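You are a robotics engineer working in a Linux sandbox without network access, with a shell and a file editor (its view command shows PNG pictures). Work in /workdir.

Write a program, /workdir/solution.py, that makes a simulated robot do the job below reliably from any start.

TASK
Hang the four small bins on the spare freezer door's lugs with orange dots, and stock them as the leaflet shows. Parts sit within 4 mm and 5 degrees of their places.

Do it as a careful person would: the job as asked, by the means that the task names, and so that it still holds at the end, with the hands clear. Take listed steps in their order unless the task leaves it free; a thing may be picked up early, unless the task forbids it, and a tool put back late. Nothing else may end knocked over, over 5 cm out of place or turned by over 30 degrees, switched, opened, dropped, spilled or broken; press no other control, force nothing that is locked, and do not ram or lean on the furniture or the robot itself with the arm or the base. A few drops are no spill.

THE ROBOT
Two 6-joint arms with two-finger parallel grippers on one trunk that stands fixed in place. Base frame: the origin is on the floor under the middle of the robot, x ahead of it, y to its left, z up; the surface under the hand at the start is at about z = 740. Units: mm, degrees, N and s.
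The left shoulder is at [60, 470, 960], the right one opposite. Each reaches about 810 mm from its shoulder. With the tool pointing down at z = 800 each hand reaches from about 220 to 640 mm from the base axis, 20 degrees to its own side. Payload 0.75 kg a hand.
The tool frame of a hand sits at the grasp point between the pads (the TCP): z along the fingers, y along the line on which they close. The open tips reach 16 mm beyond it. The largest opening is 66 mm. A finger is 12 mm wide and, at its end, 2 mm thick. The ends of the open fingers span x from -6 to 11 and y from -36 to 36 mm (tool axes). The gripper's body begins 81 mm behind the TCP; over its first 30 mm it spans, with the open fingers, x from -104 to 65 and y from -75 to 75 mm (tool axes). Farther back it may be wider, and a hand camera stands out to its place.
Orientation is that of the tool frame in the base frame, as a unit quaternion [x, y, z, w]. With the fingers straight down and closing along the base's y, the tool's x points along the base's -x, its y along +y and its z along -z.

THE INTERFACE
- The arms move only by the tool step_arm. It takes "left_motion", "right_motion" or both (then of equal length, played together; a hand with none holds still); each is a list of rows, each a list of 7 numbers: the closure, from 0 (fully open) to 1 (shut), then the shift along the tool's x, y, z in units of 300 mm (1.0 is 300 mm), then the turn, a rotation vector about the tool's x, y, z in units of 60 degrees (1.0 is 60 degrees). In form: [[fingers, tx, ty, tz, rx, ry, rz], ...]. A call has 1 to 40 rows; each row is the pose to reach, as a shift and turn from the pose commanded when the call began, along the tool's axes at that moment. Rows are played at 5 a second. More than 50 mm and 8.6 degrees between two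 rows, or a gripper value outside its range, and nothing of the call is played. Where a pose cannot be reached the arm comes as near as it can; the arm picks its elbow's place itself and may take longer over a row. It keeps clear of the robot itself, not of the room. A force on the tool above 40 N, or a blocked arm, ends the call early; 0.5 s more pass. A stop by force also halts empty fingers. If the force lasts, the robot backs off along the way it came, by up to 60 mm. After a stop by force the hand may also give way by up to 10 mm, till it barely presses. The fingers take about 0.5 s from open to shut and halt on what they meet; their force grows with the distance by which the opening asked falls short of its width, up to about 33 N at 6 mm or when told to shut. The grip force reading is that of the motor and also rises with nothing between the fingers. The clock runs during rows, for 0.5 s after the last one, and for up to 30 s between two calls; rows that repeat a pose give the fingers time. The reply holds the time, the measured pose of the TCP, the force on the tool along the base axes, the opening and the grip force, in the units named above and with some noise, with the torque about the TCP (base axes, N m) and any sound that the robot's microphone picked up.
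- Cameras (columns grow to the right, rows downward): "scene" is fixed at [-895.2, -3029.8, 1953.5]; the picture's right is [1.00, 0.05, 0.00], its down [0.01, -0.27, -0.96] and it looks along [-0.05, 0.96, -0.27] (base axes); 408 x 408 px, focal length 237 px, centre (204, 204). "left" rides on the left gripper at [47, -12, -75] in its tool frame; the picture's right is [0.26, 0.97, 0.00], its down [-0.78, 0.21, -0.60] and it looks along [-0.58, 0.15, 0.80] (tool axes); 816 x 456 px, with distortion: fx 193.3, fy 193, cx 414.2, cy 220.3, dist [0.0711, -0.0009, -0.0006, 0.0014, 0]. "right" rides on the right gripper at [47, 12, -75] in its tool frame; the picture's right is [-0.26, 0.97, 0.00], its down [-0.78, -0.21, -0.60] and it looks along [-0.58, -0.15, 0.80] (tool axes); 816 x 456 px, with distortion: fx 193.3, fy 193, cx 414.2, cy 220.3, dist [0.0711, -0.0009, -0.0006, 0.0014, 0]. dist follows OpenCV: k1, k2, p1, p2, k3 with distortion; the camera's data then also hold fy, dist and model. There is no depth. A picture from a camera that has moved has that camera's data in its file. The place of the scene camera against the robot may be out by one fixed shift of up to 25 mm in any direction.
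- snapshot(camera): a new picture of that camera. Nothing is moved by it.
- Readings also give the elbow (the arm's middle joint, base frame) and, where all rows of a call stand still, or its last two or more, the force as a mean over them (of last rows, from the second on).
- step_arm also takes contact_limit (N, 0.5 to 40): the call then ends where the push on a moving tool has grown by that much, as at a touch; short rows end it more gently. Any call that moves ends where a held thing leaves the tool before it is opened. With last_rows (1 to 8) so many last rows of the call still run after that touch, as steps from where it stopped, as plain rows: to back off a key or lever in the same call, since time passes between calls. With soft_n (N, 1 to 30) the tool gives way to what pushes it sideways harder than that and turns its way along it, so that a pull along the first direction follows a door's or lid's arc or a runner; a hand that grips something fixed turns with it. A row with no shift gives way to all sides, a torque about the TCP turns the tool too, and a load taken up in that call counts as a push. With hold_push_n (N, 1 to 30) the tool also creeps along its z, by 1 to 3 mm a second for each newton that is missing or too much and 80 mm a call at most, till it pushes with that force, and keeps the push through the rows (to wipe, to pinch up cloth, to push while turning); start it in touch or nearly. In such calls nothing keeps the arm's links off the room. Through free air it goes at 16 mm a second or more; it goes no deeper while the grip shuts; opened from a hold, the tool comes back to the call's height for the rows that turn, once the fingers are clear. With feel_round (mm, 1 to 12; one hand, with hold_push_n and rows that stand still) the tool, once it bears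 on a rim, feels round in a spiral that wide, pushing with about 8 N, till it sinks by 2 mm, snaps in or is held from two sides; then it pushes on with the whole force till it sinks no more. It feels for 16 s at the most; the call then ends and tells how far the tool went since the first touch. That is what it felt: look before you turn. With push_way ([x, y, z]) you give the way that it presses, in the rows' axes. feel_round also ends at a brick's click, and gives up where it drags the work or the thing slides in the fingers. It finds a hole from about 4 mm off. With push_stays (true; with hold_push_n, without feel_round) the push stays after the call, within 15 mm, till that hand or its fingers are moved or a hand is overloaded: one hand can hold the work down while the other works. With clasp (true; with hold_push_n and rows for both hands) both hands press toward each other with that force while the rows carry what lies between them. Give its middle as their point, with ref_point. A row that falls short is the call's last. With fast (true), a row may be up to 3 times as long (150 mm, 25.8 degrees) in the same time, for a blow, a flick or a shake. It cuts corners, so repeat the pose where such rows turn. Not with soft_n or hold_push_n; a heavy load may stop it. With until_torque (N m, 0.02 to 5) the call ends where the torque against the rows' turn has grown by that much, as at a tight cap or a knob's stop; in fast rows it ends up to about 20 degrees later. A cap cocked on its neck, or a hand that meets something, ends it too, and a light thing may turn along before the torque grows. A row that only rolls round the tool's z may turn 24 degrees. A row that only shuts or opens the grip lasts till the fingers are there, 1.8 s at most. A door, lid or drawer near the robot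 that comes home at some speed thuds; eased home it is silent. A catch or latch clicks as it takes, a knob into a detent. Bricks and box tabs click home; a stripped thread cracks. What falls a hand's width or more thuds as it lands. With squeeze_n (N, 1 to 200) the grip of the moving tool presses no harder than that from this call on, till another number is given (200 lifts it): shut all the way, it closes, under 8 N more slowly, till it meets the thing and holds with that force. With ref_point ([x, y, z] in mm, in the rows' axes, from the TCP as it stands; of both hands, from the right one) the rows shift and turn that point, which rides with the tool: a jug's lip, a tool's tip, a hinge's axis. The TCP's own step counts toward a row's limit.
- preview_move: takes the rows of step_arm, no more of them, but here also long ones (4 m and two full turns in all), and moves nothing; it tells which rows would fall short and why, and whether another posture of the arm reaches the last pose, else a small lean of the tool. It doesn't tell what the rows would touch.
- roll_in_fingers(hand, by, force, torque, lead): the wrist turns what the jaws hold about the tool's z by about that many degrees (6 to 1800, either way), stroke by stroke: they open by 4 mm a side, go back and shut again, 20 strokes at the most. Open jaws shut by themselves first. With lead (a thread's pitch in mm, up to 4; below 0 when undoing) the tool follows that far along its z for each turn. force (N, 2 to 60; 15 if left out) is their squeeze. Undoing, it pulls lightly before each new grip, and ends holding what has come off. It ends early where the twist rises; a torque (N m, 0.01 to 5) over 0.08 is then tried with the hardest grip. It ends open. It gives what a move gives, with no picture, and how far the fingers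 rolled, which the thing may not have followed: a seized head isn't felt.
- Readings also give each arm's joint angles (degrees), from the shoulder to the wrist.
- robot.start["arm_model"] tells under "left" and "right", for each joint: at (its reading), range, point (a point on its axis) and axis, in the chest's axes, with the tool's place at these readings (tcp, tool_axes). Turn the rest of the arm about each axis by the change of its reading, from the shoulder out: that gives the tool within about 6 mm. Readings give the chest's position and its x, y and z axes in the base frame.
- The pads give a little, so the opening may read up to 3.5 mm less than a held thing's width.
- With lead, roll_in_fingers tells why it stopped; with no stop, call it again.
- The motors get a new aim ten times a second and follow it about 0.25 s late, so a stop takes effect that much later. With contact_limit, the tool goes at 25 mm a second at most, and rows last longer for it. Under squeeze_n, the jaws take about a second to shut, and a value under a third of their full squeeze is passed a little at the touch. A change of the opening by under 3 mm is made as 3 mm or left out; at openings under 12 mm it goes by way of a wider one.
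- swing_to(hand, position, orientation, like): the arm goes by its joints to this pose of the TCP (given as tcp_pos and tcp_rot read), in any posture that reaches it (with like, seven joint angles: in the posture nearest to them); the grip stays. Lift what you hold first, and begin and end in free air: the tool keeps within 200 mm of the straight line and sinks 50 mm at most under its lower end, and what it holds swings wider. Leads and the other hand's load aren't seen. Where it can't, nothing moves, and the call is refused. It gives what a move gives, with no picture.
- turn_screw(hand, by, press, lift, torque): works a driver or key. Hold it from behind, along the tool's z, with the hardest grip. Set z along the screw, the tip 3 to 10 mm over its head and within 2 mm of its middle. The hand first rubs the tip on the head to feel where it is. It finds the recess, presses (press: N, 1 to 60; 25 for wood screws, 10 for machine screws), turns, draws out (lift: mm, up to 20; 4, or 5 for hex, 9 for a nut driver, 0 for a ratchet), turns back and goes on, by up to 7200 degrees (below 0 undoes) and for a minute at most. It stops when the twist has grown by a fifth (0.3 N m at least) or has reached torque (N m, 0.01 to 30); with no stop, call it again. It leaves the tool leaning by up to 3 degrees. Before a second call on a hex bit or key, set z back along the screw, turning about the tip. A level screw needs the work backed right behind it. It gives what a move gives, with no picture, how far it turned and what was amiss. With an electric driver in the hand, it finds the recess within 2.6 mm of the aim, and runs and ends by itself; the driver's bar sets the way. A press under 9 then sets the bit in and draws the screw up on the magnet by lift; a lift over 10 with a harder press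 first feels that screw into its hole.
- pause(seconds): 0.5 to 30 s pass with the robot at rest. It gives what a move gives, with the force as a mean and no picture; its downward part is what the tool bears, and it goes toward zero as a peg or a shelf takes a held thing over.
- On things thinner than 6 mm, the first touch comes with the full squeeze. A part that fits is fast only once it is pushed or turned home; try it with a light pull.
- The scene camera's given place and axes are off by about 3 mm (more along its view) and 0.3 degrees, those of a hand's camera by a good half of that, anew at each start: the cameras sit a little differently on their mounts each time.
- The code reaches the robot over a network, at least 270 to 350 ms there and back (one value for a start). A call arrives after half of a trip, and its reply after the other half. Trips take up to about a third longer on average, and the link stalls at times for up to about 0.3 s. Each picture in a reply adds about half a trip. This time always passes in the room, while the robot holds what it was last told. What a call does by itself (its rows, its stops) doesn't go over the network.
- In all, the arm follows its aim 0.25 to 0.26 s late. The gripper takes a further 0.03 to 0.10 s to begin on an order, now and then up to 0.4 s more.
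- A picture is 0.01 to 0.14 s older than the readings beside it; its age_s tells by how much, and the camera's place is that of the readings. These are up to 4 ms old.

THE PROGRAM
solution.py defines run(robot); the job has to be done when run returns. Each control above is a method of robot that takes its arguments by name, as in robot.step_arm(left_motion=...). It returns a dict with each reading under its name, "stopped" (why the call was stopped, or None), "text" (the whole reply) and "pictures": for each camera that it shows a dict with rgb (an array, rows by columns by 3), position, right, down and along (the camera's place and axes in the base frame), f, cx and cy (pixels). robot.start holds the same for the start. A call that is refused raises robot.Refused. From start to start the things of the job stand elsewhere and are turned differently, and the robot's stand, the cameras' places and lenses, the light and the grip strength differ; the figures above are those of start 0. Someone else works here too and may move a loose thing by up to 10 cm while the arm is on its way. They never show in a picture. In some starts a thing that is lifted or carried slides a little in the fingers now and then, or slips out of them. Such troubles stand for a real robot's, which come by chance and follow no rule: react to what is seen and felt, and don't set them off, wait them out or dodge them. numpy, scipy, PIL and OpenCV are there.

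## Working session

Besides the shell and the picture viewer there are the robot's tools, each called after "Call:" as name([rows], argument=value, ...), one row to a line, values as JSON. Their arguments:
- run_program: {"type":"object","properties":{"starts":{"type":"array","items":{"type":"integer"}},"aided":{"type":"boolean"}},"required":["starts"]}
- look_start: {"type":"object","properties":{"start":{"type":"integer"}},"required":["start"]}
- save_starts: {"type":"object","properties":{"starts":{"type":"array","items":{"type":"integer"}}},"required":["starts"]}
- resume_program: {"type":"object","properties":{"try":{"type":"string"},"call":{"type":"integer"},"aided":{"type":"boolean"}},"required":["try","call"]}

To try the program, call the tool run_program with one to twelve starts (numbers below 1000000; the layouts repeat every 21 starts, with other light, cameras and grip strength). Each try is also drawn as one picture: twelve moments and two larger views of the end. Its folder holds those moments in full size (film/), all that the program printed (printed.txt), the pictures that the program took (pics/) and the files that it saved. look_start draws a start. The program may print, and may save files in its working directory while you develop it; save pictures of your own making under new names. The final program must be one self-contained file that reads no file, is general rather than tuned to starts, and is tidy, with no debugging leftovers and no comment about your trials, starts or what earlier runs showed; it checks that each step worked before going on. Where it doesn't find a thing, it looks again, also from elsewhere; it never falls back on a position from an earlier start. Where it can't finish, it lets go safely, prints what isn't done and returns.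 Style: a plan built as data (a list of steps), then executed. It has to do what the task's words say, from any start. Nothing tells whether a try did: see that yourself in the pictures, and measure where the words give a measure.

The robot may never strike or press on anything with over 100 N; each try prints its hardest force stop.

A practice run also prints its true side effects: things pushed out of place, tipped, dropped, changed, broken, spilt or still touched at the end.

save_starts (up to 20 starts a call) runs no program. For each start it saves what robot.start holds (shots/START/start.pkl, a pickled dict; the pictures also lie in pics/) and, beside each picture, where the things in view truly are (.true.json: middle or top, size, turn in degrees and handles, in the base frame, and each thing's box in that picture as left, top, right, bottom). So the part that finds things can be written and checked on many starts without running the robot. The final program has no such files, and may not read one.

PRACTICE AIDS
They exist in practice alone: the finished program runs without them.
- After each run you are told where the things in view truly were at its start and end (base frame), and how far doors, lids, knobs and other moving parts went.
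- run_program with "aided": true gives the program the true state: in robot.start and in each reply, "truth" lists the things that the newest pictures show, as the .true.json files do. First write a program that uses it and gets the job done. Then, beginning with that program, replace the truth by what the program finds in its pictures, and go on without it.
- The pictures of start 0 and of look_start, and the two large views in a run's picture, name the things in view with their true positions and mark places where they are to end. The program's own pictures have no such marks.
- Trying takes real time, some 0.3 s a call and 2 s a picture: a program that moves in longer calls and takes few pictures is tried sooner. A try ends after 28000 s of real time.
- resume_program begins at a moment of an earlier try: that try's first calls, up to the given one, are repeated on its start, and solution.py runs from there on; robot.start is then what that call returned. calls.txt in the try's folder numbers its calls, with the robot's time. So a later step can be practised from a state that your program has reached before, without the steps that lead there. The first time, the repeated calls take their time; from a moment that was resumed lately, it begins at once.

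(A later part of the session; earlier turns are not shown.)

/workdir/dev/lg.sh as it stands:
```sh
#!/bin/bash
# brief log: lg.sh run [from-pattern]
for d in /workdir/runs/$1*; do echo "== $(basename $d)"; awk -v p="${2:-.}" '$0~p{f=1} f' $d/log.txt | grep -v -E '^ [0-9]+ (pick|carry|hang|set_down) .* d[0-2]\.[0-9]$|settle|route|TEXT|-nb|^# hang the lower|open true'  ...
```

```bash
cd /workdir; N=60 dev/lg.sh 037_start6 'left carton'; N=60 dev/lg.sh 037_start2 '# stand the box'; for s in 0 5 17 7 2; do tail -1 runs/037_start$s/log.txt; done
```

```text
== 037_start6
# stand the left carton in the lower right bin t568 call224
 move right v10.7 from[ 501. -229.] hd-87 tcp[-0. -2. 80.] z[ 0. 0. -1.] x[-0. -1. -0.]
 245 let_go true[413. -43. 790.] yaw0 tilt0/0 err[-1.2 -0. 0. ] dy-0.1 tilt0.0 e0.91 n58 op57.8 d1.7
 move left v-3.5 from[412. -43.] hd-0 tcp[-4. -9. 97.] z[ 0.3 -0.3 -0.9] x[ 0.1 1. -0.3]
 down true[618. 48. 906.] yaw0 tilt19/9 err[-3.7 2. 0.1] dy0.0 tilt16.4 j3 14
 WATCH 279 carton [639. 47. 887.] -90.0 2 26
 281 let_go true[639. 47. 887.] yaw0 tilt2/2 err[-0.2 0.7 0. ] dy0.1 tilt1.8 e0.79 n143 op57.4 d8.3
 shove left v4.6 cost4.0 z [ 0.7 -0.3 -0.6] x [-0.3 -0.9 -0. ] stroke [-36. 13.1 32.1]
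 284 reach_for true[639. 47. 887.] yaw0 tilt2/2 err[ 0.1 -0.2 0.2] dy-0.0 tilt1.8 e0.83 n129 op0.0 d0.9
 294 nudge true[638. 48. 887.] yaw0 tilt2/2 err[ 0.3 -1. 0.1] dy0.1 tilt2.0 e0.86 n124 op0.0 d0.7
 297 reach_for true[638. 48. 887.] yaw0 tilt2/2 err[ 0.2 -0.8 0.1] dy0.2 tilt1.9 e0.83 n129 op0.0 d0.2
 305 nudge true[637. 48. 887.] yaw0 tilt2/2 err[ 0.2 -0.4 0.1] dy0.2 tilt2.1 e0.85 n124 op0.0 d1.1
 308 reach_for true[637. 48. 887.] yaw0 tilt2/2 err[ 0.5 -0.5 0.3] dy0.1 tilt1.9 e0.82 n128 op0.0 d0.3
 316 nudge true[637. 48. 887.] yaw0 tilt2/2 err[-0.1 -0.4 0.1] dy0.2 tilt2.0 e0.85 n124 op0.0 d0.6
 319 reach_for true[637. 48. 887.] yaw0 tilt2/2 err[ 0.2 -0.4 0.3] dy0.1 tilt1.9 e0.84 n126 op0.0 d0.3
 327 nudge true[636. 48. 887.] yaw0 tilt2/2 err[ 0.9 -0.9 0.6] dy0.1 tilt2.1 e0.82 n130 op0.0 d0.6
 330 reach_for true[636. 48. 887.] yaw0 tilt2/2 err[ 0.7 -0.6 0.2] dy0.2 tilt1.9 e0.84 n124 op0.0 d0.5
 338 nudge true[636. 48. 887.] yaw0 tilt2/2 err[ 0.3 -0.2 0. ] dy0.3 tilt2.0 e0.83 n127 op0.0 d0.6
 341 reach_for true[636. 48. 887.] yaw0 tilt2/2 err[ 0.4 -0.4 0.2] dy0.2 tilt2.0 e0.84 n126 op0.0 d0.2
 350 nudge true[635. 49. 887.] yaw0 tilt2/2 err[ 1. -0.7 0.2] dy0.3 tilt2.0 e0.81 n132 op0.0 d0.7
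Giving up: could not stand the left carton in the lower right bin.
Not done: stand the left carton in the lower right bin; stand the right carton in the lower right bin; hang the upper left bin; hang the upper right b
end t 933.7 door [626. 108. 740.] [[0, 4], [1, 5]] [np.float64(1.9), np.float64(1.3), np.float64(1.5), np.float64(1.5), np.float64(1.5), np.float64(8.
== 037_start2
# stand the box in the upper left bin t1286 call510
 move left v3.2 from[499. -35.] hd2 tcp[ -3. 5. 100.] z[ 0.2 -0.4 -0.9] x[-0.1 -0.9 0.4]
 524 carry true[ 565. 219. 1099.] yaw0 tilt24/10 err[ 0.6 1.6 -1.6] dy-0.1 tilt23.3 e0.83 n86 op45.1 d3.0
 down true[ 621. 222. 1028.] yaw-1 tilt16/9 err[-0.8 1.1 -0.4] dy0.5 tilt14.4 j3 50
 WATCH 535 box [ 639. 222. 1025.] -91.0 0 19
 537 let_go true[ 639. 222. 1025.] yaw-1 tilt0/0 err[-0.3 -0.2 0.3] dy0.1 tilt0.3 e0.90 n144 op62.0 d11.2
 shove left v4.9 cost4.0 z [ 0.8 -0.1 -0.6] x [ 0.2 1. -0. ] stroke [-37.7 6.7 32.1]
 541 reach_for true[ 639. 222. 1025.] yaw-1 tilt0/0 err[-0.6 1.3 1.1] dy0.2 tilt0.3 e0.77 n76 op0.0 d1.7
 549 nudge true[ 639. 222. 1025.] yaw-1 tilt0/0 err[-1.1 0.2 1.2] dy0.6 tilt0.5 e0.81 n80 op0.0 d1.2
 552 reach_for true[ 639. 222. 1025.] yaw-1 tilt0/0 err[-1.2 1.1 0.8] dy0.3 tilt0.4 e0.79 n77 op0.0 d1.0
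 560 nudge true[ 639. 222. 1025.] yaw-1 tilt0/0 err[-1.3 1.1 1.1] dy0.4 tilt0.5 e0.79 n80 op0.0 d0.3
 shove left v4.9 cost4.0 z [ 0.8 0. -0.6] x [-0. -1. -0.] stroke [-38.3 0. 32.1]
 563 reach_for true[ 639. 222. 1025.] yaw-1 tilt0/0 err[-1. 0.6 1. ] dy0.1 tilt0.3 e0.81 n95 op0.0 d0.6
 571 nudge true[ 639. 222. 1025.] yaw-1 tilt0/0 err[-1.1 0.2 1.3] dy0.3 tilt0.4 e0.90 n106 op0.0 d0.5
 574 reach_for true[ 639. 222. 1025.] yaw-1 tilt0/0 err[-1.3 1.6 0.9] dy0.2 tilt0.3 e0.77 n78 op0.0 d1.4
 583 nudge true[ 638. 222. 1025.] yaw-1 tilt2/2 err[-1. 1.6 1.2] dy0.1 tilt2.0 e0.77 n80 op0.0 d1.7
 shove left v4.6 cost4.0 z [ 0.8 0. -0.6] x [-0. -1. -0.] stroke [-38.3 0. 32.1]
 586 reach_for true[ 638. 222. 1025.] yaw-1 tilt2/2 err[-0.6 0.5 1. ] dy0.1 tilt2.0 e0.78 n95 op0.0 d1.1
 594 nudge true[ 638. 222. 1025.] yaw-1 tilt2/2 err[-1. 0.4 1.1] dy0.2 tilt2.0 e0.78 n103 op0.0 d0.4
 shove left v4.6 cost4.0 z [ 0.8 0.1 -0.6] x [ 0.2 -1. -0. ] stroke [-37.7 -6.7 32.1]
 597 reach_for true[ 638. 222. 1025.] yaw-1 tilt2/2 err[ 0.1 -0.1 0.4] dy0.1 tilt2.2 e0.77 n66 op0.0 d1.5
 605 nudge true[ 637. 222. 1025.] yaw-1 tilt2/2 err[-0.2 0.3 1. ] dy0.1 tilt2.0 e0.91 n104 op0.0 d1.5
 shove left v4.6 cost4.0 z [ 0.8 -0.1 -0.6] x [ 0.2 1. -0. ] stroke [-37.7 6.7 32.1]
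 609 reach_for true[ 637. 222. 1025.] yaw-1 tilt2/2 err[-0.5 -1.3 1. ] dy0.1 tilt2.0 e0.73 n78 op0.0 d1.6
 618 nudge true[ 637. 222. 1025.] yaw-1 tilt2/2 err[-0.7 2. 1.2] dy0.2 tilt2.0 e0.76 n80 op0.0 d3.2
Giving up: could not stand the box in the upper left bin.
Not done: stand the box in the upper left bin.
end t 1608.8 door [626. 114. 740.] [[0, 4], [1, 5]] [np.float64(0.8), np.float64(1.5), np.float64(1.8), np.float64(1.7), np.float64(2.0), np.float64(2
end t 1909.6 door [626. 132. 740.] [[0, 4], [1, 5]] [np.float64(1.0), np.float64(0.8), np.float64(1.5), np.float64(1.6), np.float64(1.6), np.float64(2.5), np.float64(2.3), np.float64(1.6), np.float64(1.5), np.float64(2.0)]
end t 1946.5 door [626. 114. 740.] [[0, 4], [1, 5]] [np.float64(1.8), np.float64(1.2), np.float64(1.4), np.float64(2.9), np.float64(1.4), np.float64(1.8), np.float64(2.6), np.float64(1.2), np.float64(2.1), np.float64(3.5)]
end t 1804.5 door [626. 114. 740.] [[0, 4], [1, 5]] [np.float64(1.6), np.float64(1.3), np.float64(2.0), np.float64(2.1), np.float64(2.1), np.float64(1.5), np.float64(2.3), np.float64(2.0), np.float64(1.7), np.float64(2.9)]
end t 2156.6 door [626. 114. 740.] [[0, 4], [1, 5]] [np.float64(1.8), np.float64(1.8), np.float64(1.4), np.float64(1.1), np.float64(1.4), np.float64(2.3), np.float64(1.5), np.float64(2.9), np.float64(1.2), np.float64(3.6)]
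end t 1608.8 door [626. 114. 740.] [[0, 4], [1, 5]] [np.float64(0.8), np.float64(1.5), np.float64(1.8), np.float64(1.7), np.float64(2.0), np.float64(2.6), np.float64(2.1), np.float64(1.8), np.float64(2.2), np.float64(9.2)]
```

```bash
cd /workdir; for s in 0 5 17 7; do echo == $s; grep -E '^#|To |let_go |nudge|down true|STOP|WATCH|move' runs/037_start$s/log.txt | grep -v -- '-nb' | sed 's/ c0\.[0-9]*//; s/ dyaw/ dy/; s/  */ /g; s/ e0\..* n[0-9]* / /; s/tcp.*//' | awk '/^# stand the left carton/{f=1} f' | cut -c1-110 ; done
```

```text
== 0
# stand the left carton in the lower right bin t504 call210
 move right v10.3 from[ 475. -233.] hd-14 
 233 let_go true[415. -60. 790.] yaw0 tilt0/0 err[-2.2 0.9 0.4] dy-0.2 tilt0.0 op57.7 d1.7
 move left v-5.0 from[413. -59.] hd-0 
 257 set_down true[615. 52. 890.] yaw-1 tilt18/8 err[ 1.1 -1.7 0.5] dy0.7 tilt18.2 op41.4 d3.7
To stand the left carton in the lower right bin: the left arm cannot go straight to its goal.
 273 let_go true[525. 190. 790.] yaw0 tilt0/0 err[-1.1 0.7 0.4] dy-0.5 tilt0.0 op58.5 d0.6
 move left v-5.6 from[525. 190.] hd-0 
 313 set_down true[616. 51. 896.] yaw0 tilt17/8 err[ 1.3 -1.3 0.7] dy0.5 tilt17.8 op41.4 d3.4
To stand the left carton in the lower right bin: the left arm cannot go straight to its goal.
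 331 let_go true[529. 191. 790.] yaw-1 tilt0/0 err[-1. 0.5 0.3] dy-0.2 tilt0.0 op57.7 d4.8
 move left v-5.6 from[529. 191.] hd-1 
 369 set_down true[613. 52. 893.] yaw-1 tilt15/9 err[ 2.2 -2.2 0.1] dy0.2 tilt15.5 op42.2 d1.5
 down true[616. 50. 906.] yaw-1 tilt17/10 err[-0. -0.6 0.2] dy1.6 tilt16.0 j3 17
 WATCH 380 carton [620. 43. 886.] 94.0 2 11
 382 let_go true[620. 43. 886.] yaw4 tilt2/1 err[-0.4 0.4 1. ] dy0.7 tilt1.8 op57.7 d12.3
 389 nudge true[625. 44. 887.] yaw3 tilt2/1 err[ 0.2 1.9 -0.6] dy0.2 tilt2.2 op0.0 d5.2
 391 nudge true[625. 44. 887.] yaw3 tilt2/1 err[ 0.7 2. -0.7] dy-0.1 tilt2.1 op0.0 d0.5
 393 nudge true[628. 45. 887.] yaw0 tilt2/1 err[ 0. 1.7 -0.3] dy0.5 tilt2.2 op0.0 d2.4
 395 nudge true[628. 45. 887.] yaw0 tilt2/1 err[ 0.2 1.7 -0.4] dy0.3 tilt2.1 op0.0 d0.2
 397 nudge true[628. 45. 887.] yaw0 tilt2/1 err[ 0.3 1.9 -0.6] dy0.3 tilt2.1 op0.0 d0.3
 400 nudge true[628. 45. 887.] yaw0 tilt2/1 err[ 1.4 0.9 -0.7] dy-0.2 tilt3.4 op0.0 d1.5
 412 nudge true[623. 49. 887.] yaw0 tilt2/1 err[ 1.1 1.5 -0.3] dy-0.0 tilt3.5 op0.0 d6.5
 418 nudge true[625. 49. 887.] yaw0 tilt0/0 err[-0.1 2.3 0.1] dy-0.1 tilt0.8 op0.0 d2.0
 420 nudge true[627. 49. 887.] yaw0 tilt2/1 err[-0.8 2.2 -0.1] dy0.5 tilt1.4 op0.0 d1.3
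 422 nudge true[627. 49. 887.] yaw0 tilt1/0 err[ 0.5 2.1 -0.2] dy0.4 tilt1.3 op0.0 d1.4
 425 nudge true[627. 49. 887.] yaw0 tilt2/1 err[ 0.1 1.7 -0.5] dy0.5 tilt2.5 op0.0 d1.2
# stand the right carton in the lower right bin t1063 call425
 move right v-6.7 from[ 398. -233.] hd-177 
To stand the right carton in the lower right bin: the right arm cannot go straight to its goal.
 454 let_go true[430. -36. 790.] yaw21 tilt0/0 err[-0.4 1.3 0.5] dy-0.6 tilt0.0 op58.1 d1.3
 move right v-6.3 from[430. -35.] hd21 
To stand the right carton in the lower right bin: the right arm cannot go straight to its goal.
 508 let_go true[437. -33. 790.] yaw21 tilt0/0 err[-0.7 1.3 0.3] dy-0.8 tilt0.0 op58.1 d8.5
 move left v1.7 from[436. -33.] hd20 
 552 let_go true[414. 12. 790.] yaw-1 tilt0/0 err[ 0.3 0.7 -0.1] dy-0.2 tilt0.0 op57.7 d1.2
 move right v-4.9 from[414. 13.] hd-1 
 575 set_down true[615. -34. 893.] yaw1 tilt14/7 err[-0.4 0.5 0.3] dy-0.4 tilt13.6 op42.2 d0.6
 down true[614. -34. 889.] yaw0 tilt15/8 err[-1.4 0.2 1. ] dy-0.0 tilt13.4 j3 27
 WATCH 585 carton [628. -34. 887.] 90.0 2 15
 587 let_go true[628. -34. 887.] yaw0 tilt2/1 err[0.6 0.5 0.3] dy0.5 tilt2.3 op58.1 d2.3
# hang the upper left bin t1510 call587
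 move left v6.2 from[397. 451.] hd-0 
 614 let_go true[468. 235. 774.] yaw21 tilt0/0 err[-0.3 0.9 -1.3] dy-0.5 tilt0.0 op12.2 d3.3
 move left v-3.8 from[468. 236.] hd21 
 639 let_go true[ 628. 221. 1002.] yaw0 tilt0/0 err[-0. 1.1 -2.5] dy0.4 tilt0.9 op12.2 d1.9
# hang the upper right bin t1647 call639
 move left v8.1 from[503. 450.] hd-0 
 664 let_go true[453. 237. 774.] yaw0 tilt0/0 err[-0.2 1. -1.3] dy-0.4 tilt0.0 op12.2 d2.2
 move left v-11.6 from[453. 238.] hd-0 
 697 let_go true[ 628. 7. 1047.] yaw0 tilt2/2 err[-0.1 1.5 -1.2] dy0.0 tilt1.5 op12.2 d1.5
# stand the box in the upper left bin t1779 call697
 move left v3.1 from[499. -35.] hd2 
 719 set_down true[ 619. 220. 1037.] yaw0 tilt17/10 err[ 0.6 2.3 -0.8] dy-0.2 tilt17.1 op45.5 d0.4
 down true[ 618. 221. 1029.] yaw0 tilt16/9 err[ 0.8 2. -1.1] dy-0.2 tilt16.1 j3 53
 726 let_go true[ 633. 221. 1025.] yaw0 tilt2/2 err[1. 0.6 0.6] dy-0.0 tilt2.4 op61.4 d6.5
 739 nudge true[ 628. 223. 1025.] yaw0 tilt2/1 err[-0.7 1.2 -0.4] dy-0.2 tilt1.9 op0.0 d5.6
== 5
# stand the left carton in the lower right bin t529 call209
 move right v11.5 from[ 508. -202.] hd-8 
 234 let_go true[410. -54. 790.] yaw0 tilt0/0 err[0.6 0.3 0.5] dy0.0 tilt0.0 op57.8 d2.1
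 move left v-3.5 from[411. -54.] hd0 
 255 set_down true[614. 52. 896.] yaw0 tilt15/8 err[-0.3 -0.9 0.2] dy0.0 tilt14.2 op42.6 d0.2
 down true[615. 52. 891.] yaw0 tilt15/8 err[-0.7 0. -0.4] dy0.1 tilt13.8 j3 27
 WATCH 260 carton [627. 53. 887.] -91.0 2 14
 262 let_go true[627. 53. 887.] yaw-1 tilt2/1 err[-0.3 0.8 -0.2] dy0.2 tilt2.0 op57.8 d3.2
 277 nudge true[628. 52. 887.] yaw-1 tilt2/1 err[-0.7 0.5 -0.1] dy-0.2 tilt1.8 op0.0 d1.3
# stand the right carton in the lower right bin t711 call277
 move right v-6.2 from[ 398. -233.] hd-177 
To stand the right carton in the lower right bin: the right arm cannot go straight to its goal.
 312 let_go true[ 511. -175. 790.] yaw0 tilt0/0 err[-0.7 0.3 0.6] dy-0.0 tilt0.0 op58.0 d2.7
 move right v-5.0 from[ 510. -175.] hd0 
 STOP step_arm stopped in row 9 (right hand): the held thing left the tool; the commanded pose is now the meas
To stand the right carton in the lower right bin: the right arm was stopped: stopped in row 9 (right hand): th
 move right v-5.1 from[ 509. -175.] hd1 
 385 set_down true[616. -32. 893.] yaw1 tilt15/8 err[0. 0.5 0.5] dy-0.0 tilt14.0 op42.2 d1.3
 down true[617. -31. 889.] yaw1 tilt14/8 err[0.2 1.2 0.6] dy-0.3 tilt13.7 j3 21
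 WATCH 396 carton [631. -30. 887.] 91.0 2 14
 398 let_go true[631. -30. 887.] yaw1 tilt2/1 err[ 0. -0.2 0.2] dy0.3 tilt2.2 op58.4 d4.5
 410 nudge true[631. -31. 887.] yaw1 tilt2/1 err[-0.2 0.5 -0.1] dy-0.2 tilt3.0 op0.0 d1.3
 423 nudge true[630. -31. 887.] yaw1 tilt2/1 err[0.5 0.1 0.2] dy-0.3 tilt3.3 op0.0 d1.6
 434 nudge true[630. -31. 887.] yaw1 tilt2/1 err[-0. 0.2 -0.2] dy-0.4 tilt2.7 op0.0 d0.7
 445 nudge true[630. -31. 887.] yaw1 tilt2/1 err[-0.2 -0. -0.1] dy-0.6 tilt3.1 op0.0 d0.5
 456 nudge true[630. -32. 887.] yaw1 tilt2/1 err[-0. 0.7 0. ] dy-0.4 tilt4.0 op0.0 d1.5
# hang the upper left bin t1215 call456
 move left v6.8 from[397. 451.] hd-0 
 481 let_go true[438. 239. 774.] yaw21 tilt0/0 err[-0.2 -0.1 -0.5] dy-0.1 tilt0.0 op12.4 d1.9
 move left v-3.8 from[438. 239.] hd21 
 515 let_go true[ 628. 223. 1002.] yaw0 tilt0/0 err[ 0.6 -0.2 -1.6] dy-0.1 tilt0.6 op12.4 d1.2
 527 nudge true[629. -32. 887.] yaw1 tilt2/1 err[ 0.4 0.6 -0. ] dy-0.4 tilt3.2 op0.0 d1.0
 539 nudge true[629. -32. 887.] yaw1 tilt2/1 err[-0.1 0.7 -0.5] dy-0.5 tilt2.6 op0.0 d0.7
# hang the upper right bin t1438 call539
 move left v8.0 from[503. 450.] hd-0 
 566 let_go true[495. 238. 774.] yaw0 tilt0/0 err[-0.5 -0.4 -0.6] dy-0.0 tilt0.0 op12.4 d1.8
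 move left v-11.2 from[494. 238.] hd-0 
 601 let_go true[ 627. 8. 1047.] yaw0 tilt2/3 err[ 1.5 0.8 -1.5] dy-0.2 tilt2.1 op12.4 d2.1
# stand the box in the upper left bin t1591 call601
 move left v2.9 from[498. -35.] hd2 
 STOP step_arm stopped in row 8 (left hand): the held thing left the tool; the commanded pose is now the measu
To stand the box in the upper left bin: the left arm was stopped: stopped in row 8 (left hand): the held thing
 WATCH 622 box [512. -1. 798.] -84.0 4 43
 move left v4.0 from[509. -2.] hd3 
 655 set_down true[ 618. 222. 1035.] yaw0 tilt18/9 err[ 0.5 1.1 -0.4] dy-0.4 tilt17.6 op45.4 d0.9
 down true[ 618. 224. 1030.] yaw1 tilt17/10 err[-0.2 0.2 -1.3] dy-0.4 tilt16.6 j3 59
 WATCH 661 box [ 635. 225. 1025.] -90.0 2 18
 663 let_go true[ 635. 225. 1025.] yaw0 tilt2/2 err[-0.5 0.4 -0.1] dy0.4 tilt1.9 op62.2 d7.5
 676 nudge true[ 628. 226. 1025.] yaw1 tilt2/1 err[ 0.8 0.3 -0.2] dy-0.1 tilt2.1 op0.0 d6.1
 687 nudge true[ 628. 226. 1025.] yaw1 tilt2/1 err[ 0.3 0. -0.7] dy-0.4 tilt1.7 op0.0 d0.4
 700 nudge true[ 628. 226. 1025.] yaw1 tilt2/1 err[ 0.3 -0.1 -0.8] dy-0.5 tilt1.6 op0.0 d0.2
 711 nudge true[ 628. 226. 1025.] yaw1 tilt2/1 err[ 0.1 -0.2 -0.7] dy-0.5 tilt1.8 op0.0 d0.4
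 722 nudge true[ 628. 226. 1025.] yaw1 tilt2/1 err[ 0.1 -0.5 -0.9] dy-0.5 tilt1.9 op0.0 d0.3
 733 nudge true[ 627. 226. 1025.] yaw1 tilt2/1 err[ 0.2 0.3 -0.6] dy-0.3 tilt2.1 op0.0 d1.0
== 17
# stand the left carton in the lower right bin t599 call235
 move right v10.4 from[ 427. -227.] hd30 
 258 let_go true[416. -29. 790.] yaw0 tilt0/0 err[-0.5 -0.6 0.1] dy-0.5 tilt0.0 op57.6 d1.2
 move left v2.9 from[415. -30.] hd-0 
 278 set_down true[613. 52. 894.] yaw0 tilt16/9 err[ 3.2 -2.2 1.5] dy-0.2 tilt15.2 op42.0 d1.6
 STOP step_arm stopped in row 12 (left hand): the force on the tool passed its limit at 40 N (the readings are
To stand the left carton in the lower right bin: the left arm was stopped: stopped in row 12 (left hand): the 
 291 let_go true[528. 189. 790.] yaw0 tilt0/0 err[-1.6 0.9 0.5] dy-0.1 tilt0.0 op58.2 d3.4
 move left v2.3 from[528. 189.] hd-0 
 327 set_down true[612. 52. 896.] yaw0 tilt14/8 err[ 2.8 -2. 1.2] dy-0.3 tilt14.0 op42.6 d0.2
 down true[613. 54. 894.] yaw0 tilt15/8 err[-0.5 -0.4 -0.2] dy0.3 tilt13.9 j3 30
 WATCH 332 carton [626. 54. 887.] -90.0 2 13
 334 let_go true[626. 54. 887.] yaw0 tilt2/1 err[ 0.2 -0. -0.5] dy0.1 tilt2.0 op58.2 d3.8
 345 nudge true[626. 53. 887.] yaw0 tilt2/1 err[0.2 1.2 0.2] dy0.1 tilt1.5 op0.0 d0.9
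 356 nudge true[628. 51. 887.] yaw0 tilt2/1 err[-0.3 0.6 1. ] dy0.3 tilt1.3 op0.0 d3.3
# stand the right carton in the lower right bin t939 call356
 move right v-0.5 from[ 462. -307.] hd-90 
 377 let_go true[ 429. -127. 790.] yaw0 tilt0/0 err[-0.8 -0.4 0.3] dy-0.0 tilt0.0 op57.9 d1.0
 move left v2.8 from[ 428. -127.] hd-0 
 406 set_down true[614. -31. 901.] yaw0 tilt15/8 err[-0.6 -2.7 -0.2] dy-0.5 tilt14.6 op42.3 d0.2
 down true[615. -31. 893.] yaw0 tilt14/7 err[-0.8 -1.6 -0.3] dy0.1 tilt13.9 j3 31
 WATCH 412 carton [627. -30. 887.] 90.0 2 13
 414 let_go true[627. -30. 887.] yaw0 tilt2/1 err[-1.5 0.1 -0.3] dy-0.5 tilt1.7 op58.2 d4.3
 429 nudge true[628. -30. 887.] yaw0 tilt2/1 err[-0.9 -0.2 -0. ] dy-0.5 tilt1.7 op0.0 d0.6
 441 nudge true[627. -30. 887.] yaw0 tilt2/1 err[ 0.9 -0.6 0.2] dy-0.5 tilt2.4 op0.0 d0.5
 453 nudge true[627. -30. 887.] yaw0 tilt2/1 err[ 0.8 -0.4 -0. ] dy-0.4 tilt2.3 op0.0 d0.2
 465 nudge true[627. -30. 887.] yaw0 tilt2/1 err[ 0.7 -0.6 -0.1] dy-0.5 tilt2.3 op0.0 d0.3
 476 nudge true[627. -30. 887.] yaw0 tilt2/1 err[ 0.5 -0.3 0. ] dy-0.5 tilt2.2 op0.0 d0.4
 487 nudge true[627. -30. 887.] yaw0 tilt2/1 err[ 0.5 -0.6 -0.1] dy-0.4 tilt2.3 op0.0 d0.5
# hang the upper left bin t1303 call487
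 move left v5.0 from[398. 451.] hd-0 
 511 let_go true[467. 239. 774.] yaw21 tilt0/0 err[-0.5 -0.7 -0. ] dy-0.5 tilt0.0 op12.3 d1.3
 move left v-3.7 from[467. 238.] hd21 
 541 let_go true[ 628. 221. 1002.] yaw0 tilt0/0 err[ 1.4 1.5 -1.5] dy0.2 tilt0.4 op12.3 d2.1
 556 nudge true[627. -31. 887.] yaw0 tilt2/1 err[ 0.2 0.1 -0. ] dy-0.4 tilt2.3 op0.0 d0.7
# hang the upper right bin t1492 call556
 move left v7.3 from[503. 451.] hd-0 
 581 let_go true[465. 238. 774.] yaw21 tilt0/0 err[ 0.1 1.1 -0.4] dy-0.1 tilt0.0 op12.3 d2.6
 move left v-10.4 from[465. 239.] hd21 
 618 let_go true[ 627. 7. 1047.] yaw0 tilt2/3 err[ 1.3 1.7 -1.1] dy-0.1 tilt1.7 op12.3 d1.7
# stand the box in the upper left bin t1644 call618
 move left v3.7 from[499. -35.] hd2 
 636 set_down true[ 618. 221. 1036.] yaw0 tilt18/11 err[ 0.4 1.1 -0.5] dy-0.4 tilt17.8 op45.6 d0.9
 down true[ 616. 221. 1028.] yaw0 tilt19/9 err[ 0.6 1.8 -0.5] dy-0.0 tilt18.0 j3 63
 WATCH 647 box [ 637. 222. 1025.] -90.0 2 10
 647 let_go true[ 637. 222. 1025.] yaw0 tilt2/2 err[0.2 0.2 0.1] dy0.1 tilt1.4 op61.5 d9.7
 WATCH 659 box [ 625. 225. 1025.] -89.0 2 12
 659 nudge true[ 625. 225. 1025.] yaw1 tilt2/1 err[ 0.5 0.9 -0.3] dy-0.4 tilt1.8 op0.0 d11.6
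 670 nudge true[ 627. 223. 1025.] yaw0 tilt2/1 err[1.6 1.3 0.2] dy0.1 tilt2.9 op0.0 d2.1
== 7
# stand the left carton in the lower right bin t1149 call440
 move right v9.0 from[ 398. -218.] hd70 
 463 let_go true[397. 13. 790.] yaw0 tilt0/0 err[-0.7 0.7 0. ] dy-0.1 tilt0.0 op57.8 d0.6
 move left v0.8 from[396. 14.] hd-0 
 482 set_down true[614. 49. 897.] yaw0 tilt15/8 err[-0.5 0.5 0.4] dy-0.2 tilt14.5 op41.8 d0.4
 down true[617. 48. 895.] yaw0 tilt15/8 err[ 1. -1.9 0.8] dy0.2 tilt14.5 j3 17
 WATCH 493 carton [627. 46. 887.] 89.0 2 13
 495 let_go true[627. 46. 887.] yaw-1 tilt2/1 err[ 0.5 -0.4 -0.3] dy-0.2 tilt2.7 op57.8 d4.5
 507 nudge true[623. 48. 887.] yaw-1 tilt2/1 err[ 4.4 -1.6 -0.2] dy-0.6 tilt2.7 FAILED op0.0 
To stand the left carton in the lower right bin: the carton is not where it should be.
 533 nudge true[623. 48. 887.] yaw-1 tilt2/1 err[1.2 0.8 0.1] dy-0.3 tilt2.8 op0.0 d0.2
 539 nudge true[625. 48. 887.] yaw-1 tilt2/1 err[ 0.3 0.8 -0.2] dy0.3 tilt1.9 op0.0 d1.8
 541 nudge true[626. 48. 887.] yaw-1 tilt1/0 err[1.4 0.7 0.1] dy0.2 tilt1.4 op0.0 d2.1
 544 nudge true[625. 48. 887.] yaw-1 tilt2/1 err[ 0.6 0.8 -0. ] dy0.4 tilt2.0 op0.0 d1.8
# stand the right carton in the lower right bin t1442 call544
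 move right v10.6 from[ 488. -199.] hd8 
 563 let_go true[ 427. -130. 790.] yaw0 tilt0/0 err[-1.6 0.3 0.1] dy-0.0 tilt0.0 op57.8 d1.3
 move left v1.0 from[ 425. -130.] hd-0 
 584 set_down true[614. -32. 897.] yaw0 tilt14/7 err[ 0.6 -0.9 -0.1] dy0.5 tilt14.6 op42.0 d0.8
 down true[615. -34. 889.] yaw0 tilt15/8 err[ 0.2 -0.8 0.3] dy0.3 tilt14.3 j3 26
 WATCH 595 carton [629. -34. 887.] 90.0 2 18
 597 let_go true[629. -34. 887.] yaw0 tilt2/1 err[-0.6 0.5 0.2] dy-0.3 tilt1.5 op58.0 d1.5
# hang the upper left bin t1586 call597
 move left v5.4 from[391. 440.] hd1 
 619 let_go true[432. 251. 774.] yaw21 tilt0/0 err[-0.3 0.3 -0.2] dy0.1 tilt0.0 op12.3 d1.1
 move left v-4.8 from[432. 251.] hd21 
 644 let_go true[ 628. 221. 1004.] yaw0 tilt1/3 err[ 0.2 0.9 -0.1] dy0.3 tilt0.6 op12.3 d3.2
# hang the upper right bin t1709 call644
 move left v7.6 from[496. 440.] hd1 
 668 let_go true[473. 249. 774.] yaw20 tilt0/0 err[ 0.5 0.8 -0.1] dy0.1 tilt0.0 op12.3 d1.3
 move left v-8.8 from[473. 250.] hd20 
 700 let_go true[ 628. 7. 1047.] yaw0 tilt1/1 err[ 0.7 0.6 -1.1] dy-0.3 tilt0.7 op12.3 d1.8
# stand the box in the upper left bin t1842 call700
 move left v3.6 from[499. -35.] hd2 
 723 set_down true[ 618. 225. 1034.] yaw0 tilt21/10 err[-0.3 -1.9 0.1] dy-0.0 tilt19.7 op43.9 d1.1
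 down true[ 618. 223. 1030.] yaw0 tilt20/12 err[-1.3 -1.5 -0.4] dy0.3 tilt19.3 j3 57
 WATCH 735 box [ 642. 223. 1025.] -89.0 0 15
 735 let_go true[ 642. 223. 1025.] yaw1 tilt0/0 err[-0.8 -0.4 0.7] dy0.4 tilt0.3 op61.8 d13.7
 746 nudge true[ 642. 223. 1025.] yaw1 tilt0/0 err[-0.6 1.8 0.9] dy-0.4 tilt0.5 op0.0 d0.9
 757 nudge true[ 641. 223. 1025.] yaw1 tilt0/0 err[-0.1 0.6 1.1] dy0.2 tilt0.1 op0.0 d1.0
 769 nudge true[ 641. 223. 1025.] yaw1 tilt0/0 err[ 1.4 19.2 -0.3] dy-0.8 tilt1.1 op0.0 d17.6
 WATCH 772 box [ 641. 223. 1025.] -89.0 0 19
 WATCH 780 box [ 631. 224. 1025.] -87.0 2 10
 780 nudge true[ 631. 224. 1025.] yaw3 tilt2/2 err[-0.8 1.1 0.4] dy0.3 tilt1.5 op0.0 d11.2
 792 nudge true[ 628. 225. 1025.] yaw4 tilt2/2 err[0.3 0.4 0.4] dy-0.3 tilt1.7 op0.0 d2.1
 803 nudge true[ 628. 225. 1025.] yaw4 tilt2/2 err[-0.3 0.4 -0. ] dy-0.4 tilt1.2 op0.0 d0.3
 814 nudge true[ 628. 225. 1025.] yaw4 tilt2/2 err[-1. 0.5 0.2] dy-0.3 tilt1.3 op0.0 d0.6
```

```bash
cd /workdir; for s in 0 5 17 7; do echo == $s; grep -E 'shove|reach_for|nudge' runs/037_start$s/log.txt | sed 's/ c0\.[0-9]*//; s/ dyaw/ dy/; s/  */ /g; s/ err.*//; s/stroke.*//; s/cost[0-9.]*//' | tr '\n' '|' | sed 's/| shove/\n shove/g; s/ yaw[-0-9]* tilt[0-9/]*//g; s/ true//g' | cut -c1-210; echo; done; sed -n 535,552p runs/037_start2/calls.txt | cut -c1-200
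```

```text
== 0
 shove left v6.7  z [ 0.7 -0.2 -0.7] x [ 0.7 -0.2 0.7] 
 shove right v5.7  z [ 0.7 0.4 -0.6] x [0.5 0.3 0.8] | 385 reach_for[620. 43. 886.]| 389 nudge[625. 44. 887.]| 391 nudge[625. 44. 887.]| 393 nudge[628. 45. 887.]| 395 nudge[628. 45. 887.]| 397 nudge[628. 45. 88
 shove left v5.6  z [ 0.7 -0.2 -0.7] x [ 0.7 -0.2 0.7] 
 shove right v-17.9  z [ 0.6 0.5 -0.6] x [-0.4 -0.4 -0.8] | 403 reach_for[628. 45. 887.]| 412 nudge[623. 49. 887.]
 shove left v6.7  z [ 0.7 -0.1 -0.7] x [ 0.7 -0.1 0.7] 
 shove right v5.3  z [ 0.7 0.4 -0.6] x [0.5 0.3 0.8] | 415 reach_for[623. 49. 887.]| 418 nudge[625. 49. 887.]| 420 nudge[627. 49. 887.]| 422 nudge[627. 49. 887.]| 425 nudge[627. 49. 887.]
 shove left v5.2  z [ 0.7 0. -0.7] x [0.7 0. 0.7] | 730 reach_for[ 633. 221. 1025.]| 739 nudge[ 628. 223. 1025.]|

== 5
 shove left v7.6  z [ 0.4 0. -0.9] x [0.9 0. 0.4] | 201 reach_for[628. 222. 845.]| 209 nudge[627. 222. 845.]
 shove left v6.8  z [ 0.7 -0.1 -0.7] x [ 0.7 -0.1 0.7] | 265 reach_for[627. 53. 887.]| 277 nudge[628. 52. 887.]
 shove right v4.6  z [ 0.7 0.4 -0.6] x [-0.5 0.9 -0. ] | 401 reach_for[631. -30. 887.]| 410 nudge[631. -31. 887.]
 shove right v4.5  z [ 0.7 0.4 -0.6] x [-0.5 0.9 -0. ] | 413 reach_for[631. -31. 887.]| 423 nudge[630. -31. 887.]
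 shove right v4.4  z [ 0.7 0.4 -0.6] x [-0.5 0.9 -0. ] | 426 reach_for[630. -31. 887.]| 434 nudge[630. -31. 887.]
 shove left v-20.7  z [ 0.6 -0.5 -0.6] x [-0.4 0.4 -0.8] 
 shove right v4.6  z [ 0.7 0.3 -0.6] x [-0.3 0.9 -0. ] | 437 reach_for[630. -31. 887.]| 445 nudge[630. -31. 887.]
 shove left v-20.7  z [ 0.6 -0.5 -0.6] x [-0.4 0.4 -0.8] 
 shove right v4.5  z [ 0.7 0.4 -0.6] x [-0.5 0.9 -0. ] | 448 reach_for[630. -31. 887.]| 456 nudge[630. -32. 887.]
 shove right v4.3  z [ 0.7 0.4 -0.6] x [-0.5 0.9 -0. ] | 519 reach_for[630. -32. 887.]| 527 nudge[629. -32. 887.]
 shove left v-20.7  z [ 0.6 -0.5 -0.6] x [-0.4 0.4 -0.8] 
 shove right v4.5  z [ 0.7 0.3 -0.6] x [-0.3 0.9 -0. ] | 530 reach_for[629. -32. 887.]| 539 nudge[629. -32. 887.]
 shove left v5.4  z [ 0.7 0. -0.7] x [0.7 0. 0.7] | 667 reach_for[ 635. 225. 1025.]| 676 nudge[ 628. 226. 1025.]
 shove left v6.8  z [ 0.6 0. -0.8] x [0.8 0. 0.6] | 679 reach_for[ 628. 226. 1025.]| 687 nudge[ 628. 226. 1025.]
 shove left v7.0  z [ 0.6 0. -0.8] x [0.8 0. 0.6] | 690 reach_for[ 628. 226. 1025.]| 700 nudge[ 628. 226. 1025.]
 shove left v7.1  z [ 0.6 0. -0.8] x [0.8 0. 0.6] | 703 reach_for[ 628. 226. 1025.]| 711 nudge[ 628. 226. 1025.]
 shove left v7.1  z [ 0.6 0. -0.8] x [0.8 0. 0.6] | 714 reach_for[ 628. 226. 1025.]| 722 nudge[ 628. 226. 1025.]
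 shove left v7.1  z [ 0.6 0. -0.8] x [0.8 0. 0.6] | 725 reach_for[ 628. 226. 1025.]| 733 nudge[ 627. 226. 1025.]|

== 17
 shove left v7.8  z [ 0.4 0.1 -0.9] x [0.9 0.2 0.4] | 133 reach_for[626. 275. 845.]| 142 nudge[626. 276. 845.]
 shove left v8.1  z [ 0.3 0. -0.9] x [0.9 0. 0.3] | 145 reach_for[626. 276. 845.]| 153 nudge[626. 276. 845.]
 shove left v6.6  z [ 0.5 0.4 -0.8] x [0.6 0.5 0.6] | 156 reach_for[626. 276. 845.]| 160 nudge[626. 276. 845.]| 162 nudge[626. 276. 845.]| 164 nudge[627. 277. 845.]| 166 nudge[627. 279. 845.]| 169 nudge[627. 27
 shove left v7.6  z [ 0.4 0. -0.9] x [0.9 0. 0.4] | 230 reach_for[630. 222. 845.]| 235 nudge[630. 222. 845.]
 shove left v6.9  z [ 0.7 0. -0.7] x [0.7 0. 0.7] | 337 reach_for[626. 54. 887.]| 345 nudge[626. 53. 887.]
 shove left v6.9  z [ 0.7 0. -0.7] x [0.7 0. 0.7] | 348 reach_for[626. 53. 887.]| 356 nudge[628. 51. 887.]
 shove left v5.2  z [ 0.5 -0.6 -0.6] x [ 0.8 0.6 -0. ] 
 shove right v5.7  z [ 0.7 0.2 -0.7] x [0.7 0.2 0.7] | 419 reach_for[627. -30. 887.]| 429 nudge[628. -30. 887.]
 shove left v5.1  z [ 0.6 -0.5 -0.6] x [ 0.6 0.8 -0. ] 
 shove right v5.1  z [ 0.7 0.4 -0.6] x [-0.5 0.9 -0. ] | 433 reach_for[628. -30. 887.]| 441 nudge[627. -30. 887.]
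 shove left v4.7  z [ 0.6 -0.5 -0.6] x [ 0.6 0.8 -0. ] 
 shove right v4.9  z [ 0.7 0.4 -0.6] x [-0.5 0.9 -0. ] | 444 reach_for[627. -30. 887.]| 453 nudge[627. -30. 887.]
 shove left v4.8  z [ 0.6 -0.5 -0.6] x [ 0.6 0.8 -0. ] 
 shove right v4.9  z [ 0.7 0.4 -0.6] x [-0.5 0.9 -0. ] | 456 reach_for[627. -30. 887.]| 465 nudge[627. -30. 887.]
 shove left v4.8  z [ 0.6 -0.5 -0.6] x [ 0.6 0.8 -0. ] 
 shove right v4.9  z [ 0.7 0.4 -0.6] x [-0.5 0.9 -0. ] | 468 reach_for[627. -30. 887.]| 476 nudge[627. -30. 887.]
 shove left v4.9  z [ 0.6 -0.5 -0.6] x [ 0.6 0.8 -0. ] 
 shove right v5.0  z [ 0.7 0.4 -0.6] x [-0.5 0.9 -0. ] | 479 reach_for[627. -30. 887.]| 487 nudge[627. -30. 887.]
 shove left v4.9  z [ 0.6 -0.5 -0.6] x [ 0.6 0.8 -0. ] 
 shove right v5.0  z [ 0.7 0.4 -0.6] x [-0.5 0.9 -0. ] | 545 reach_for[627. -30. 887.]| 556 nudge[627. -31. 887.]
 shove left v5.2  z [ 0.7 0. -0.7] x [0.7 0. 0.7] | 651 reach_for[ 637. 222. 1025.]| 659 nudge[ 625. 225. 1025.]
 shove left v7.4  z [ 0.6 0. -0.8] x [0.8 0. 0.6] | 662 reach_for[ 625. 225. 1025.]| 670 nudge[ 627. 223. 1025.]|

== 7
 shove left v7.7  z [ 0.4 0.1 -0.9] x [0.9 0.2 0.4] | 163 reach_for[627. 276. 845.]| 171 nudge[627. 276. 845.]
 shove left v7.8  z [ 0.3 0. -0.9] x [0.9 0. 0.3] | 174 reach_for[627. 276. 845.]| 182 nudge[627. 276. 845.]
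 shove left v7.7  z [ 0.4 0.1 -0.9] x [0.9 0.2 0.4] | 185 reach_for[627. 276. 845.]| 193 nudge[627. 276. 845.]
 shove left v7.7  z [ 0.4 0. -0.9] x [0.9 0. 0.4] | 196 reach_for[627. 276. 845.]| 204 nudge[627. 277. 845.]
 shove left v7.7  z [ 0.4 0.1 -0.9] x [0.9 0.2 0.4] | 207 reach_for[627. 277. 845.]| 216 nudge[628. 276. 845.]
 shove left v7.7  z [ 0.4 0.1 -0.9] x [0.9 0.2 0.4] | 219 reach_for[628. 276. 845.]| 227 nudge[628. 276. 845.]
 shove left v7.7  z [ 0.4 0. -0.9] x [0.9 0. 0.4] | 230 reach_for[628. 276. 845.]| 239 nudge[628. 276. 845.]
 shove left v7.7  z [ 0.4 0.1 -0.9] x [0.9 0.2 0.4] | 269 reach_for[628. 276. 845.]| 278 nudge[628. 276. 845.]
 shove left v7.7  z [ 0.4 0.1 -0.9] x [0.9 0.2 0.4] | 281 reach_for[628. 276. 845.]| 289 nudge[628. 277. 845.]
 shove left v7.7  z [ 0.4 0.1 -0.9] x [0.9 0.2 0.4] | 292 reach_for[628. 277. 845.]| 300 nudge[627. 277. 845.]
 shove left v7.8  z [ 0.3 0. -0.9] x [0.9 0. 0.3] | 303 reach_for[627. 277. 845.]| 311 nudge[627. 277. 845.]
 shove left v8.0  z [ 0.3 0. -0.9] x [0.9 0. 0.3] | 314 reach_for[627. 277. 845.]| 324 nudge[627. 277. 845.]
 shove left v8.0  z [ 0.3 0. -0.9] x [0.9 0. 0.3] | 327 reach_for[627. 277. 845.]| 336 nudge[627. 277. 845.]
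 shove left v8.0  z [ 0.3 0. -0.9] x [0.9 0. 0.3] | 339 reach_for[627. 277. 845.]| 347 nudge[627. 277. 845.]
 shove left v6.6  z [ 0.6 0.3 -0.8] x [0.7 0.4 0.6] | 350 reach_for[627. 277. 845.]| 353 nudge[627. 277. 845.]| 355 nudge[627. 278. 845.]| 357 nudge[627. 279. 845.]| 360 nudge[627. 279. 845.]
 shove left v6.7  z [ 0.7 -0.2 -0.7] x [ 0.7 -0.2 0.7] 
 shove right v4.2  z [ 0.6 0.5 -0.6] x [-0.4 -0.4 -0.8] | 498 reach_for[627. 46. 887.]| 507 nudge[623. 48. 887.]
 shove left v6.7  z [ 0.7 -0.2 -0.7] x [ 0.7 -0.2 0.7] 
 shove right v4.2  z [ 0.6 0.5 -0.6] x [-0.4 -0.4 -0.8] | 529 reach_for[623. 48. 887.]| 533 nudge[623. 48. 887.]
 shove left v7.0  z [ 0.6 0. -0.8] x [0.8 0. 0.6] 
 shove right v6.0  z [ 0.7 0.4 -0.6] x [0.5 0.3 0.8] | 536 reach_for[623. 48. 887.]| 539 nudge[625. 48. 887.]| 541 nudge[626. 48. 887.]| 544 nudge[625. 48. 887.]
 shove left v5.0  z [ 0.8 0. -0.6] x [-0. 1. -0.] | 738 reach_for[ 642. 223. 1025.]| 746 nudge[ 642. 223. 1025.]
 shove left v4.9  z [ 0.8 0. -0.6] x [-0. -1. -0.] | 749 reach_for[ 642. 223. 1025.]| 757 nudge[ 641. 223. 1025.]
 shove left v5.0  z [ 0.8 0. -0.6] x [-0. 1. -0.] | 760 reach_for[ 641. 223. 1025.]| 769 nudge[ 641. 223. 1025.]
 shove left v5.6  z [ 0.7 0. -0.7] x [0.7 0. 0.7] | 772 reach_for[ 641. 223. 1025.]| 780 nudge[ 631. 224. 1025.]
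 shove left v6.6  z [ 0.7 0. -0.7] x [0.7 0. 0.7] | 783 reach_for[ 631. 224. 1025.]| 792 nudge[ 628. 225. 1025.]
 shove left v6.9  z [ 0.6 0. -0.8] x [0.8 0. 0.6] | 795 reach_for[ 628. 225. 1025.]| 803 nudge[ 628. 225. 1025.]
 shove left v7.0  z [ 0.6 0. -0.8] x [0.8 0. 0.6] | 806 reach_for[ 628. 225. 1025.]| 814 nudge[ 628. 225. 1025.]|

535 1352.1 s snapshot
536 1355.9 s step_arm
537 1356.3 s snapshot
538 1359.3 s step_arm
539 1368.5 s step_arm
540 1369.9 s step_arm
541 1370.3 s snapshot
542 1373.8 s step_arm
543 1376.8 s step_arm
544 1380.3 s step_arm
545 1384.9 s step_arm
546 1388.3 s step_arm
547 1391.2 s step_arm
548 1394.4 s step_arm
549 1394.8 s snapshot
550 1397.0 s step_arm
551 1398.9 s step_arm
552 1399.2 s snapshot
```

```bash
cd /workdir; for r in 030_start0 030_start2 030_start7 037_start0 037_start2 037_start5 037_start7 037_start17; do echo == $r; awk '/^# stand the box/{f=1} f' runs/$r/log.txt | grep -E 'move| pick | carry | set_down|down true|open true|let_go' | sed 's/ c0\.[0-9]*//; s/ dyaw/ dy/; s/  */ /g; s/ e0\..* n[0-9]* / /; s/ dy[-0-9.]*//' | grep -v 'pick.*op6' | tail -7 | cut -c1-110 ; done
```

```text
== 030_start0
 move left v2.1 from[499. -35.] hd2 tcp[ -3. 4. 100.] z[ 0.2 -0.4 -0.9] x[-0.1 -0.9 0.4]
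 448 pick true[498. -33. 807.] yaw2 tilt2/2 err[ 1.2 1.8 -1.4] tilt1.5 op45.9 d1.8
 451 carry true[ 564. 222. 1096.] yaw0 tilt18/11 err[ 0. 1.7 -0.5] tilt17.9 op45.9 d0.5
 455 set_down true[ 615. 221. 1039.] yaw0 tilt13/8 err[ 1.1 1.2 -0.8] tilt13.0 op45.9 d0.5
 down true[ 614. 221. 1028.] yaw0 tilt13/9 err[0.9 1.8 0.2] tilt12.4 j3 46
 open true[ 622. 221. 1024.] yaw-1 tilt2/1 err[-6.5 0.7 6.3] tilt12.7 j3 46
 462 let_go true[ 622. 221. 1024.] yaw-1 tilt2/1 err[0.6 1.1 1.3] tilt1.9 op62.2 d6.3
== 030_start2
 move left v2.2 from[499. -35.] hd2 tcp[ -3. 4. 100.] z[ 0.2 -0.4 -0.9] x[-0.1 -0.9 0.4]
 441 pick true[495. -31. 803.] yaw2 tilt0/2 err[ 0.3 0.9 -0.9] tilt0.7 op46.0 d1.1
 444 carry true[ 565. 219. 1100.] yaw0 tilt18/10 err[ 0.4 1.3 -1.2] tilt17.5 op46.0 d0.7
 453 set_down true[ 615. 221. 1035.] yaw-1 tilt12/10 err[-0. 1.1 -1.3] tilt11.8 op45.9 d0.2
 down true[ 616. 221. 1028.] yaw0 tilt11/9 err[ 0.4 -0. -1.7] tilt10.9 j3 49
 open true[ 620. 221. 1024.] yaw1 tilt2/1 err[-2.5 -0.5 4. ] tilt11.1 j3 49
 465 let_go true[ 620. 221. 1024.] yaw1 tilt2/1 err[0.3 0.5 1.1] tilt2.0 op61.9 d8.5
== 030_start7
 move left v2.6 from[499. -35.] hd2 tcp[ -3. 4. 100.] z[ 0.2 -0.4 -0.9] x[-0.1 -0.9 0.4]
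 497 pick true[497. -32. 804.] yaw1 tilt3/3 err[-0.4 1.9 -1.3] tilt1.9 op45.2 d2.6
 500 carry true[ 565. 220. 1101.] yaw0 tilt19/11 err[ 0.4 1.9 -1.9] tilt18.0 op45.2 d1.2
 507 set_down true[ 614. 221. 1035.] yaw0 tilt14/12 err[ 0.6 0.3 -0. ] tilt13.2 op45.2 d1.3
 down true[ 615. 221. 1029.] yaw0 tilt12/9 err[ 0. 1.3 -0.5] tilt11.8 j3 51
 open true[ 621. 221. 1024.] yaw0 tilt2/1 err[-5.8 0.1 5.5] tilt12.0 j3 51
 519 let_go true[ 621. 221. 1024.] yaw0 tilt2/1 err[ 0.4 -0.2 1.2] tilt1.7 op62.3 d7.6
== 037_start0
 move left v3.1 from[499. -35.] hd2 tcp[ -3. 5. 100.] z[ 0.2 -0.4 -0.9] x[-0.1 -0.9 0.4]
 709 pick true[503. -34. 814.] yaw2 tilt5/4 err[ 0.6 2.6 -1.5] tilt4.7 op45.5 d3.9
 712 carry true[ 561. 219. 1099.] yaw0 tilt22/11 err[ 0.2 2.2 -0.6] tilt21.4 op45.5 d0.4
 719 set_down true[ 619. 220. 1037.] yaw0 tilt17/10 err[ 0.6 2.3 -0.8] tilt17.1 op45.5 d0.4
 down true[ 618. 221. 1029.] yaw0 tilt16/9 err[ 0.8 2. -1.1] tilt16.1 j3 53
 open true[ 622. 221. 1027.] yaw0 tilt11/7 err[-3.1 2. 1.3] tilt16.1 j3 53
 726 let_go true[ 633. 221. 1025.] yaw0 tilt2/2 err[1. 0.6 0.6] tilt2.4 op61.4 d6.5
== 037_start2
 move left v3.2 from[499. -35.] hd2 tcp[ -3. 5. 100.] z[ 0.2 -0.4 -0.9] x[-0.1 -0.9 0.4]
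 521 pick true[500. -37. 820.] yaw2 tilt2/4 err[ 0.2 1. -1.7] tilt1.7 op46.0 d2.0
 524 carry true[ 565. 219. 1099.] yaw0 tilt24/10 err[ 0.6 1.6 -1.6] tilt23.3 op45.1 d3.0
 528 set_down true[ 619. 221. 1036.] yaw-1 tilt16/10 err[-1. 0.5 -0.3] tilt14.5 op45.1 d2.1
 down true[ 621. 222. 1028.] yaw-1 tilt16/9 err[-0.8 1.1 -0.4] tilt14.4 j3 50
 open true[ 639. 222. 1025.] yaw-1 tilt0/0 err[-18.8 0.6 2.9] tilt14.3 j3 50
 537 let_go true[ 639. 222. 1025.] yaw-1 tilt0/0 err[-0.3 -0.2 0.3] tilt0.3 op62.0 d11.2
== 037_start5
 move left v4.0 from[509. -2.] hd3 tcp[ -3. 4. 100.] z[ 0.2 -0.4 -0.9] x[-0.1 -0.9 0.4]
 648 pick true[512. -2. 824.] yaw5 tilt4/10 err[-0.1 1.7 -1.2] tilt3.3 op45.1 d3.6
 651 carry true[ 559. 221. 1103.] yaw0 tilt23/11 err[ 1.2 1.2 -1.4] tilt22.4 op45.4 d1.2
 655 set_down true[ 618. 222. 1035.] yaw0 tilt18/9 err[ 0.5 1.1 -0.4] tilt17.6 op45.4 d0.9
 down true[ 618. 224. 1030.] yaw1 tilt17/10 err[-0.2 0.2 -1.3] tilt16.6 j3 59
 open true[ 635. 225. 1025.] yaw0 tilt2/2 err[-17.5 1. 2.6] tilt16.5 j3 58
 663 let_go true[ 635. 225. 1025.] yaw0 tilt2/2 err[-0.5 0.4 -0.1] tilt1.9 op62.2 d7.5
== 037_start7
 714 pick true[502. -36. 817.] yaw2 tilt3/4 err[-2. 0.2 0.4] tilt1.0 op45.0 d1.9
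 717 carry true[ 567. 220. 1102.] yaw0 tilt30/10 err[-2.5 0. -0.4] tilt26.5 op43.9 d3.6
 719 carry true[ 561. 223. 1101.] yaw-1 tilt28/10 err[-1.1 -1.5 0. ] tilt26.1 op43.9 d1.5
 723 set_down true[ 618. 225. 1034.] yaw0 tilt21/10 err[-0.3 -1.9 0.1] tilt19.7 op43.9 d1.1
 down true[ 618. 223. 1030.] yaw0 tilt20/12 err[-1.3 -1.5 -0.4] tilt19.3 j3 57
 open true[ 622. 223. 1030.] yaw0 tilt16/11 err[-4.6 -1.5 0. ] tilt19.5 j3 57
 735 let_go true[ 642. 223. 1025.] yaw1 tilt0/0 err[-0.8 -0.4 0.7] tilt0.3 op61.8 d13.7
== 037_start17
 move left v3.7 from[499. -35.] hd2 tcp[ -3. 4. 100.] z[ 0.2 -0.4 -0.9] x[-0.1 -0.9 0.4]
 629 pick true[501. -36. 820.] yaw2 tilt2/3 err[-0.1 2.3 -1.9] tilt2.1 op45.6 d2.7
 632 carry true[ 560. 221. 1100.] yaw0 tilt23/11 err[ 1. 1.9 -1. ] tilt22.8 op45.6 d1.0
 636 set_down true[ 618. 221. 1036.] yaw0 tilt18/11 err[ 0.4 1.1 -0.5] tilt17.8 op45.6 d0.9
 down true[ 616. 221. 1028.] yaw0 tilt19/9 err[ 0.6 1.8 -0.5] tilt18.0 j3 63
 open true[ 621. 221. 1028.] yaw0 tilt14/8 err[-3.9 1.8 0.1] tilt18.2 j3 64
 647 let_go true[ 637. 222. 1025.] yaw0 tilt2/2 err[0.2 0.2 0.1] tilt1.4 op61.5 d9.7
```

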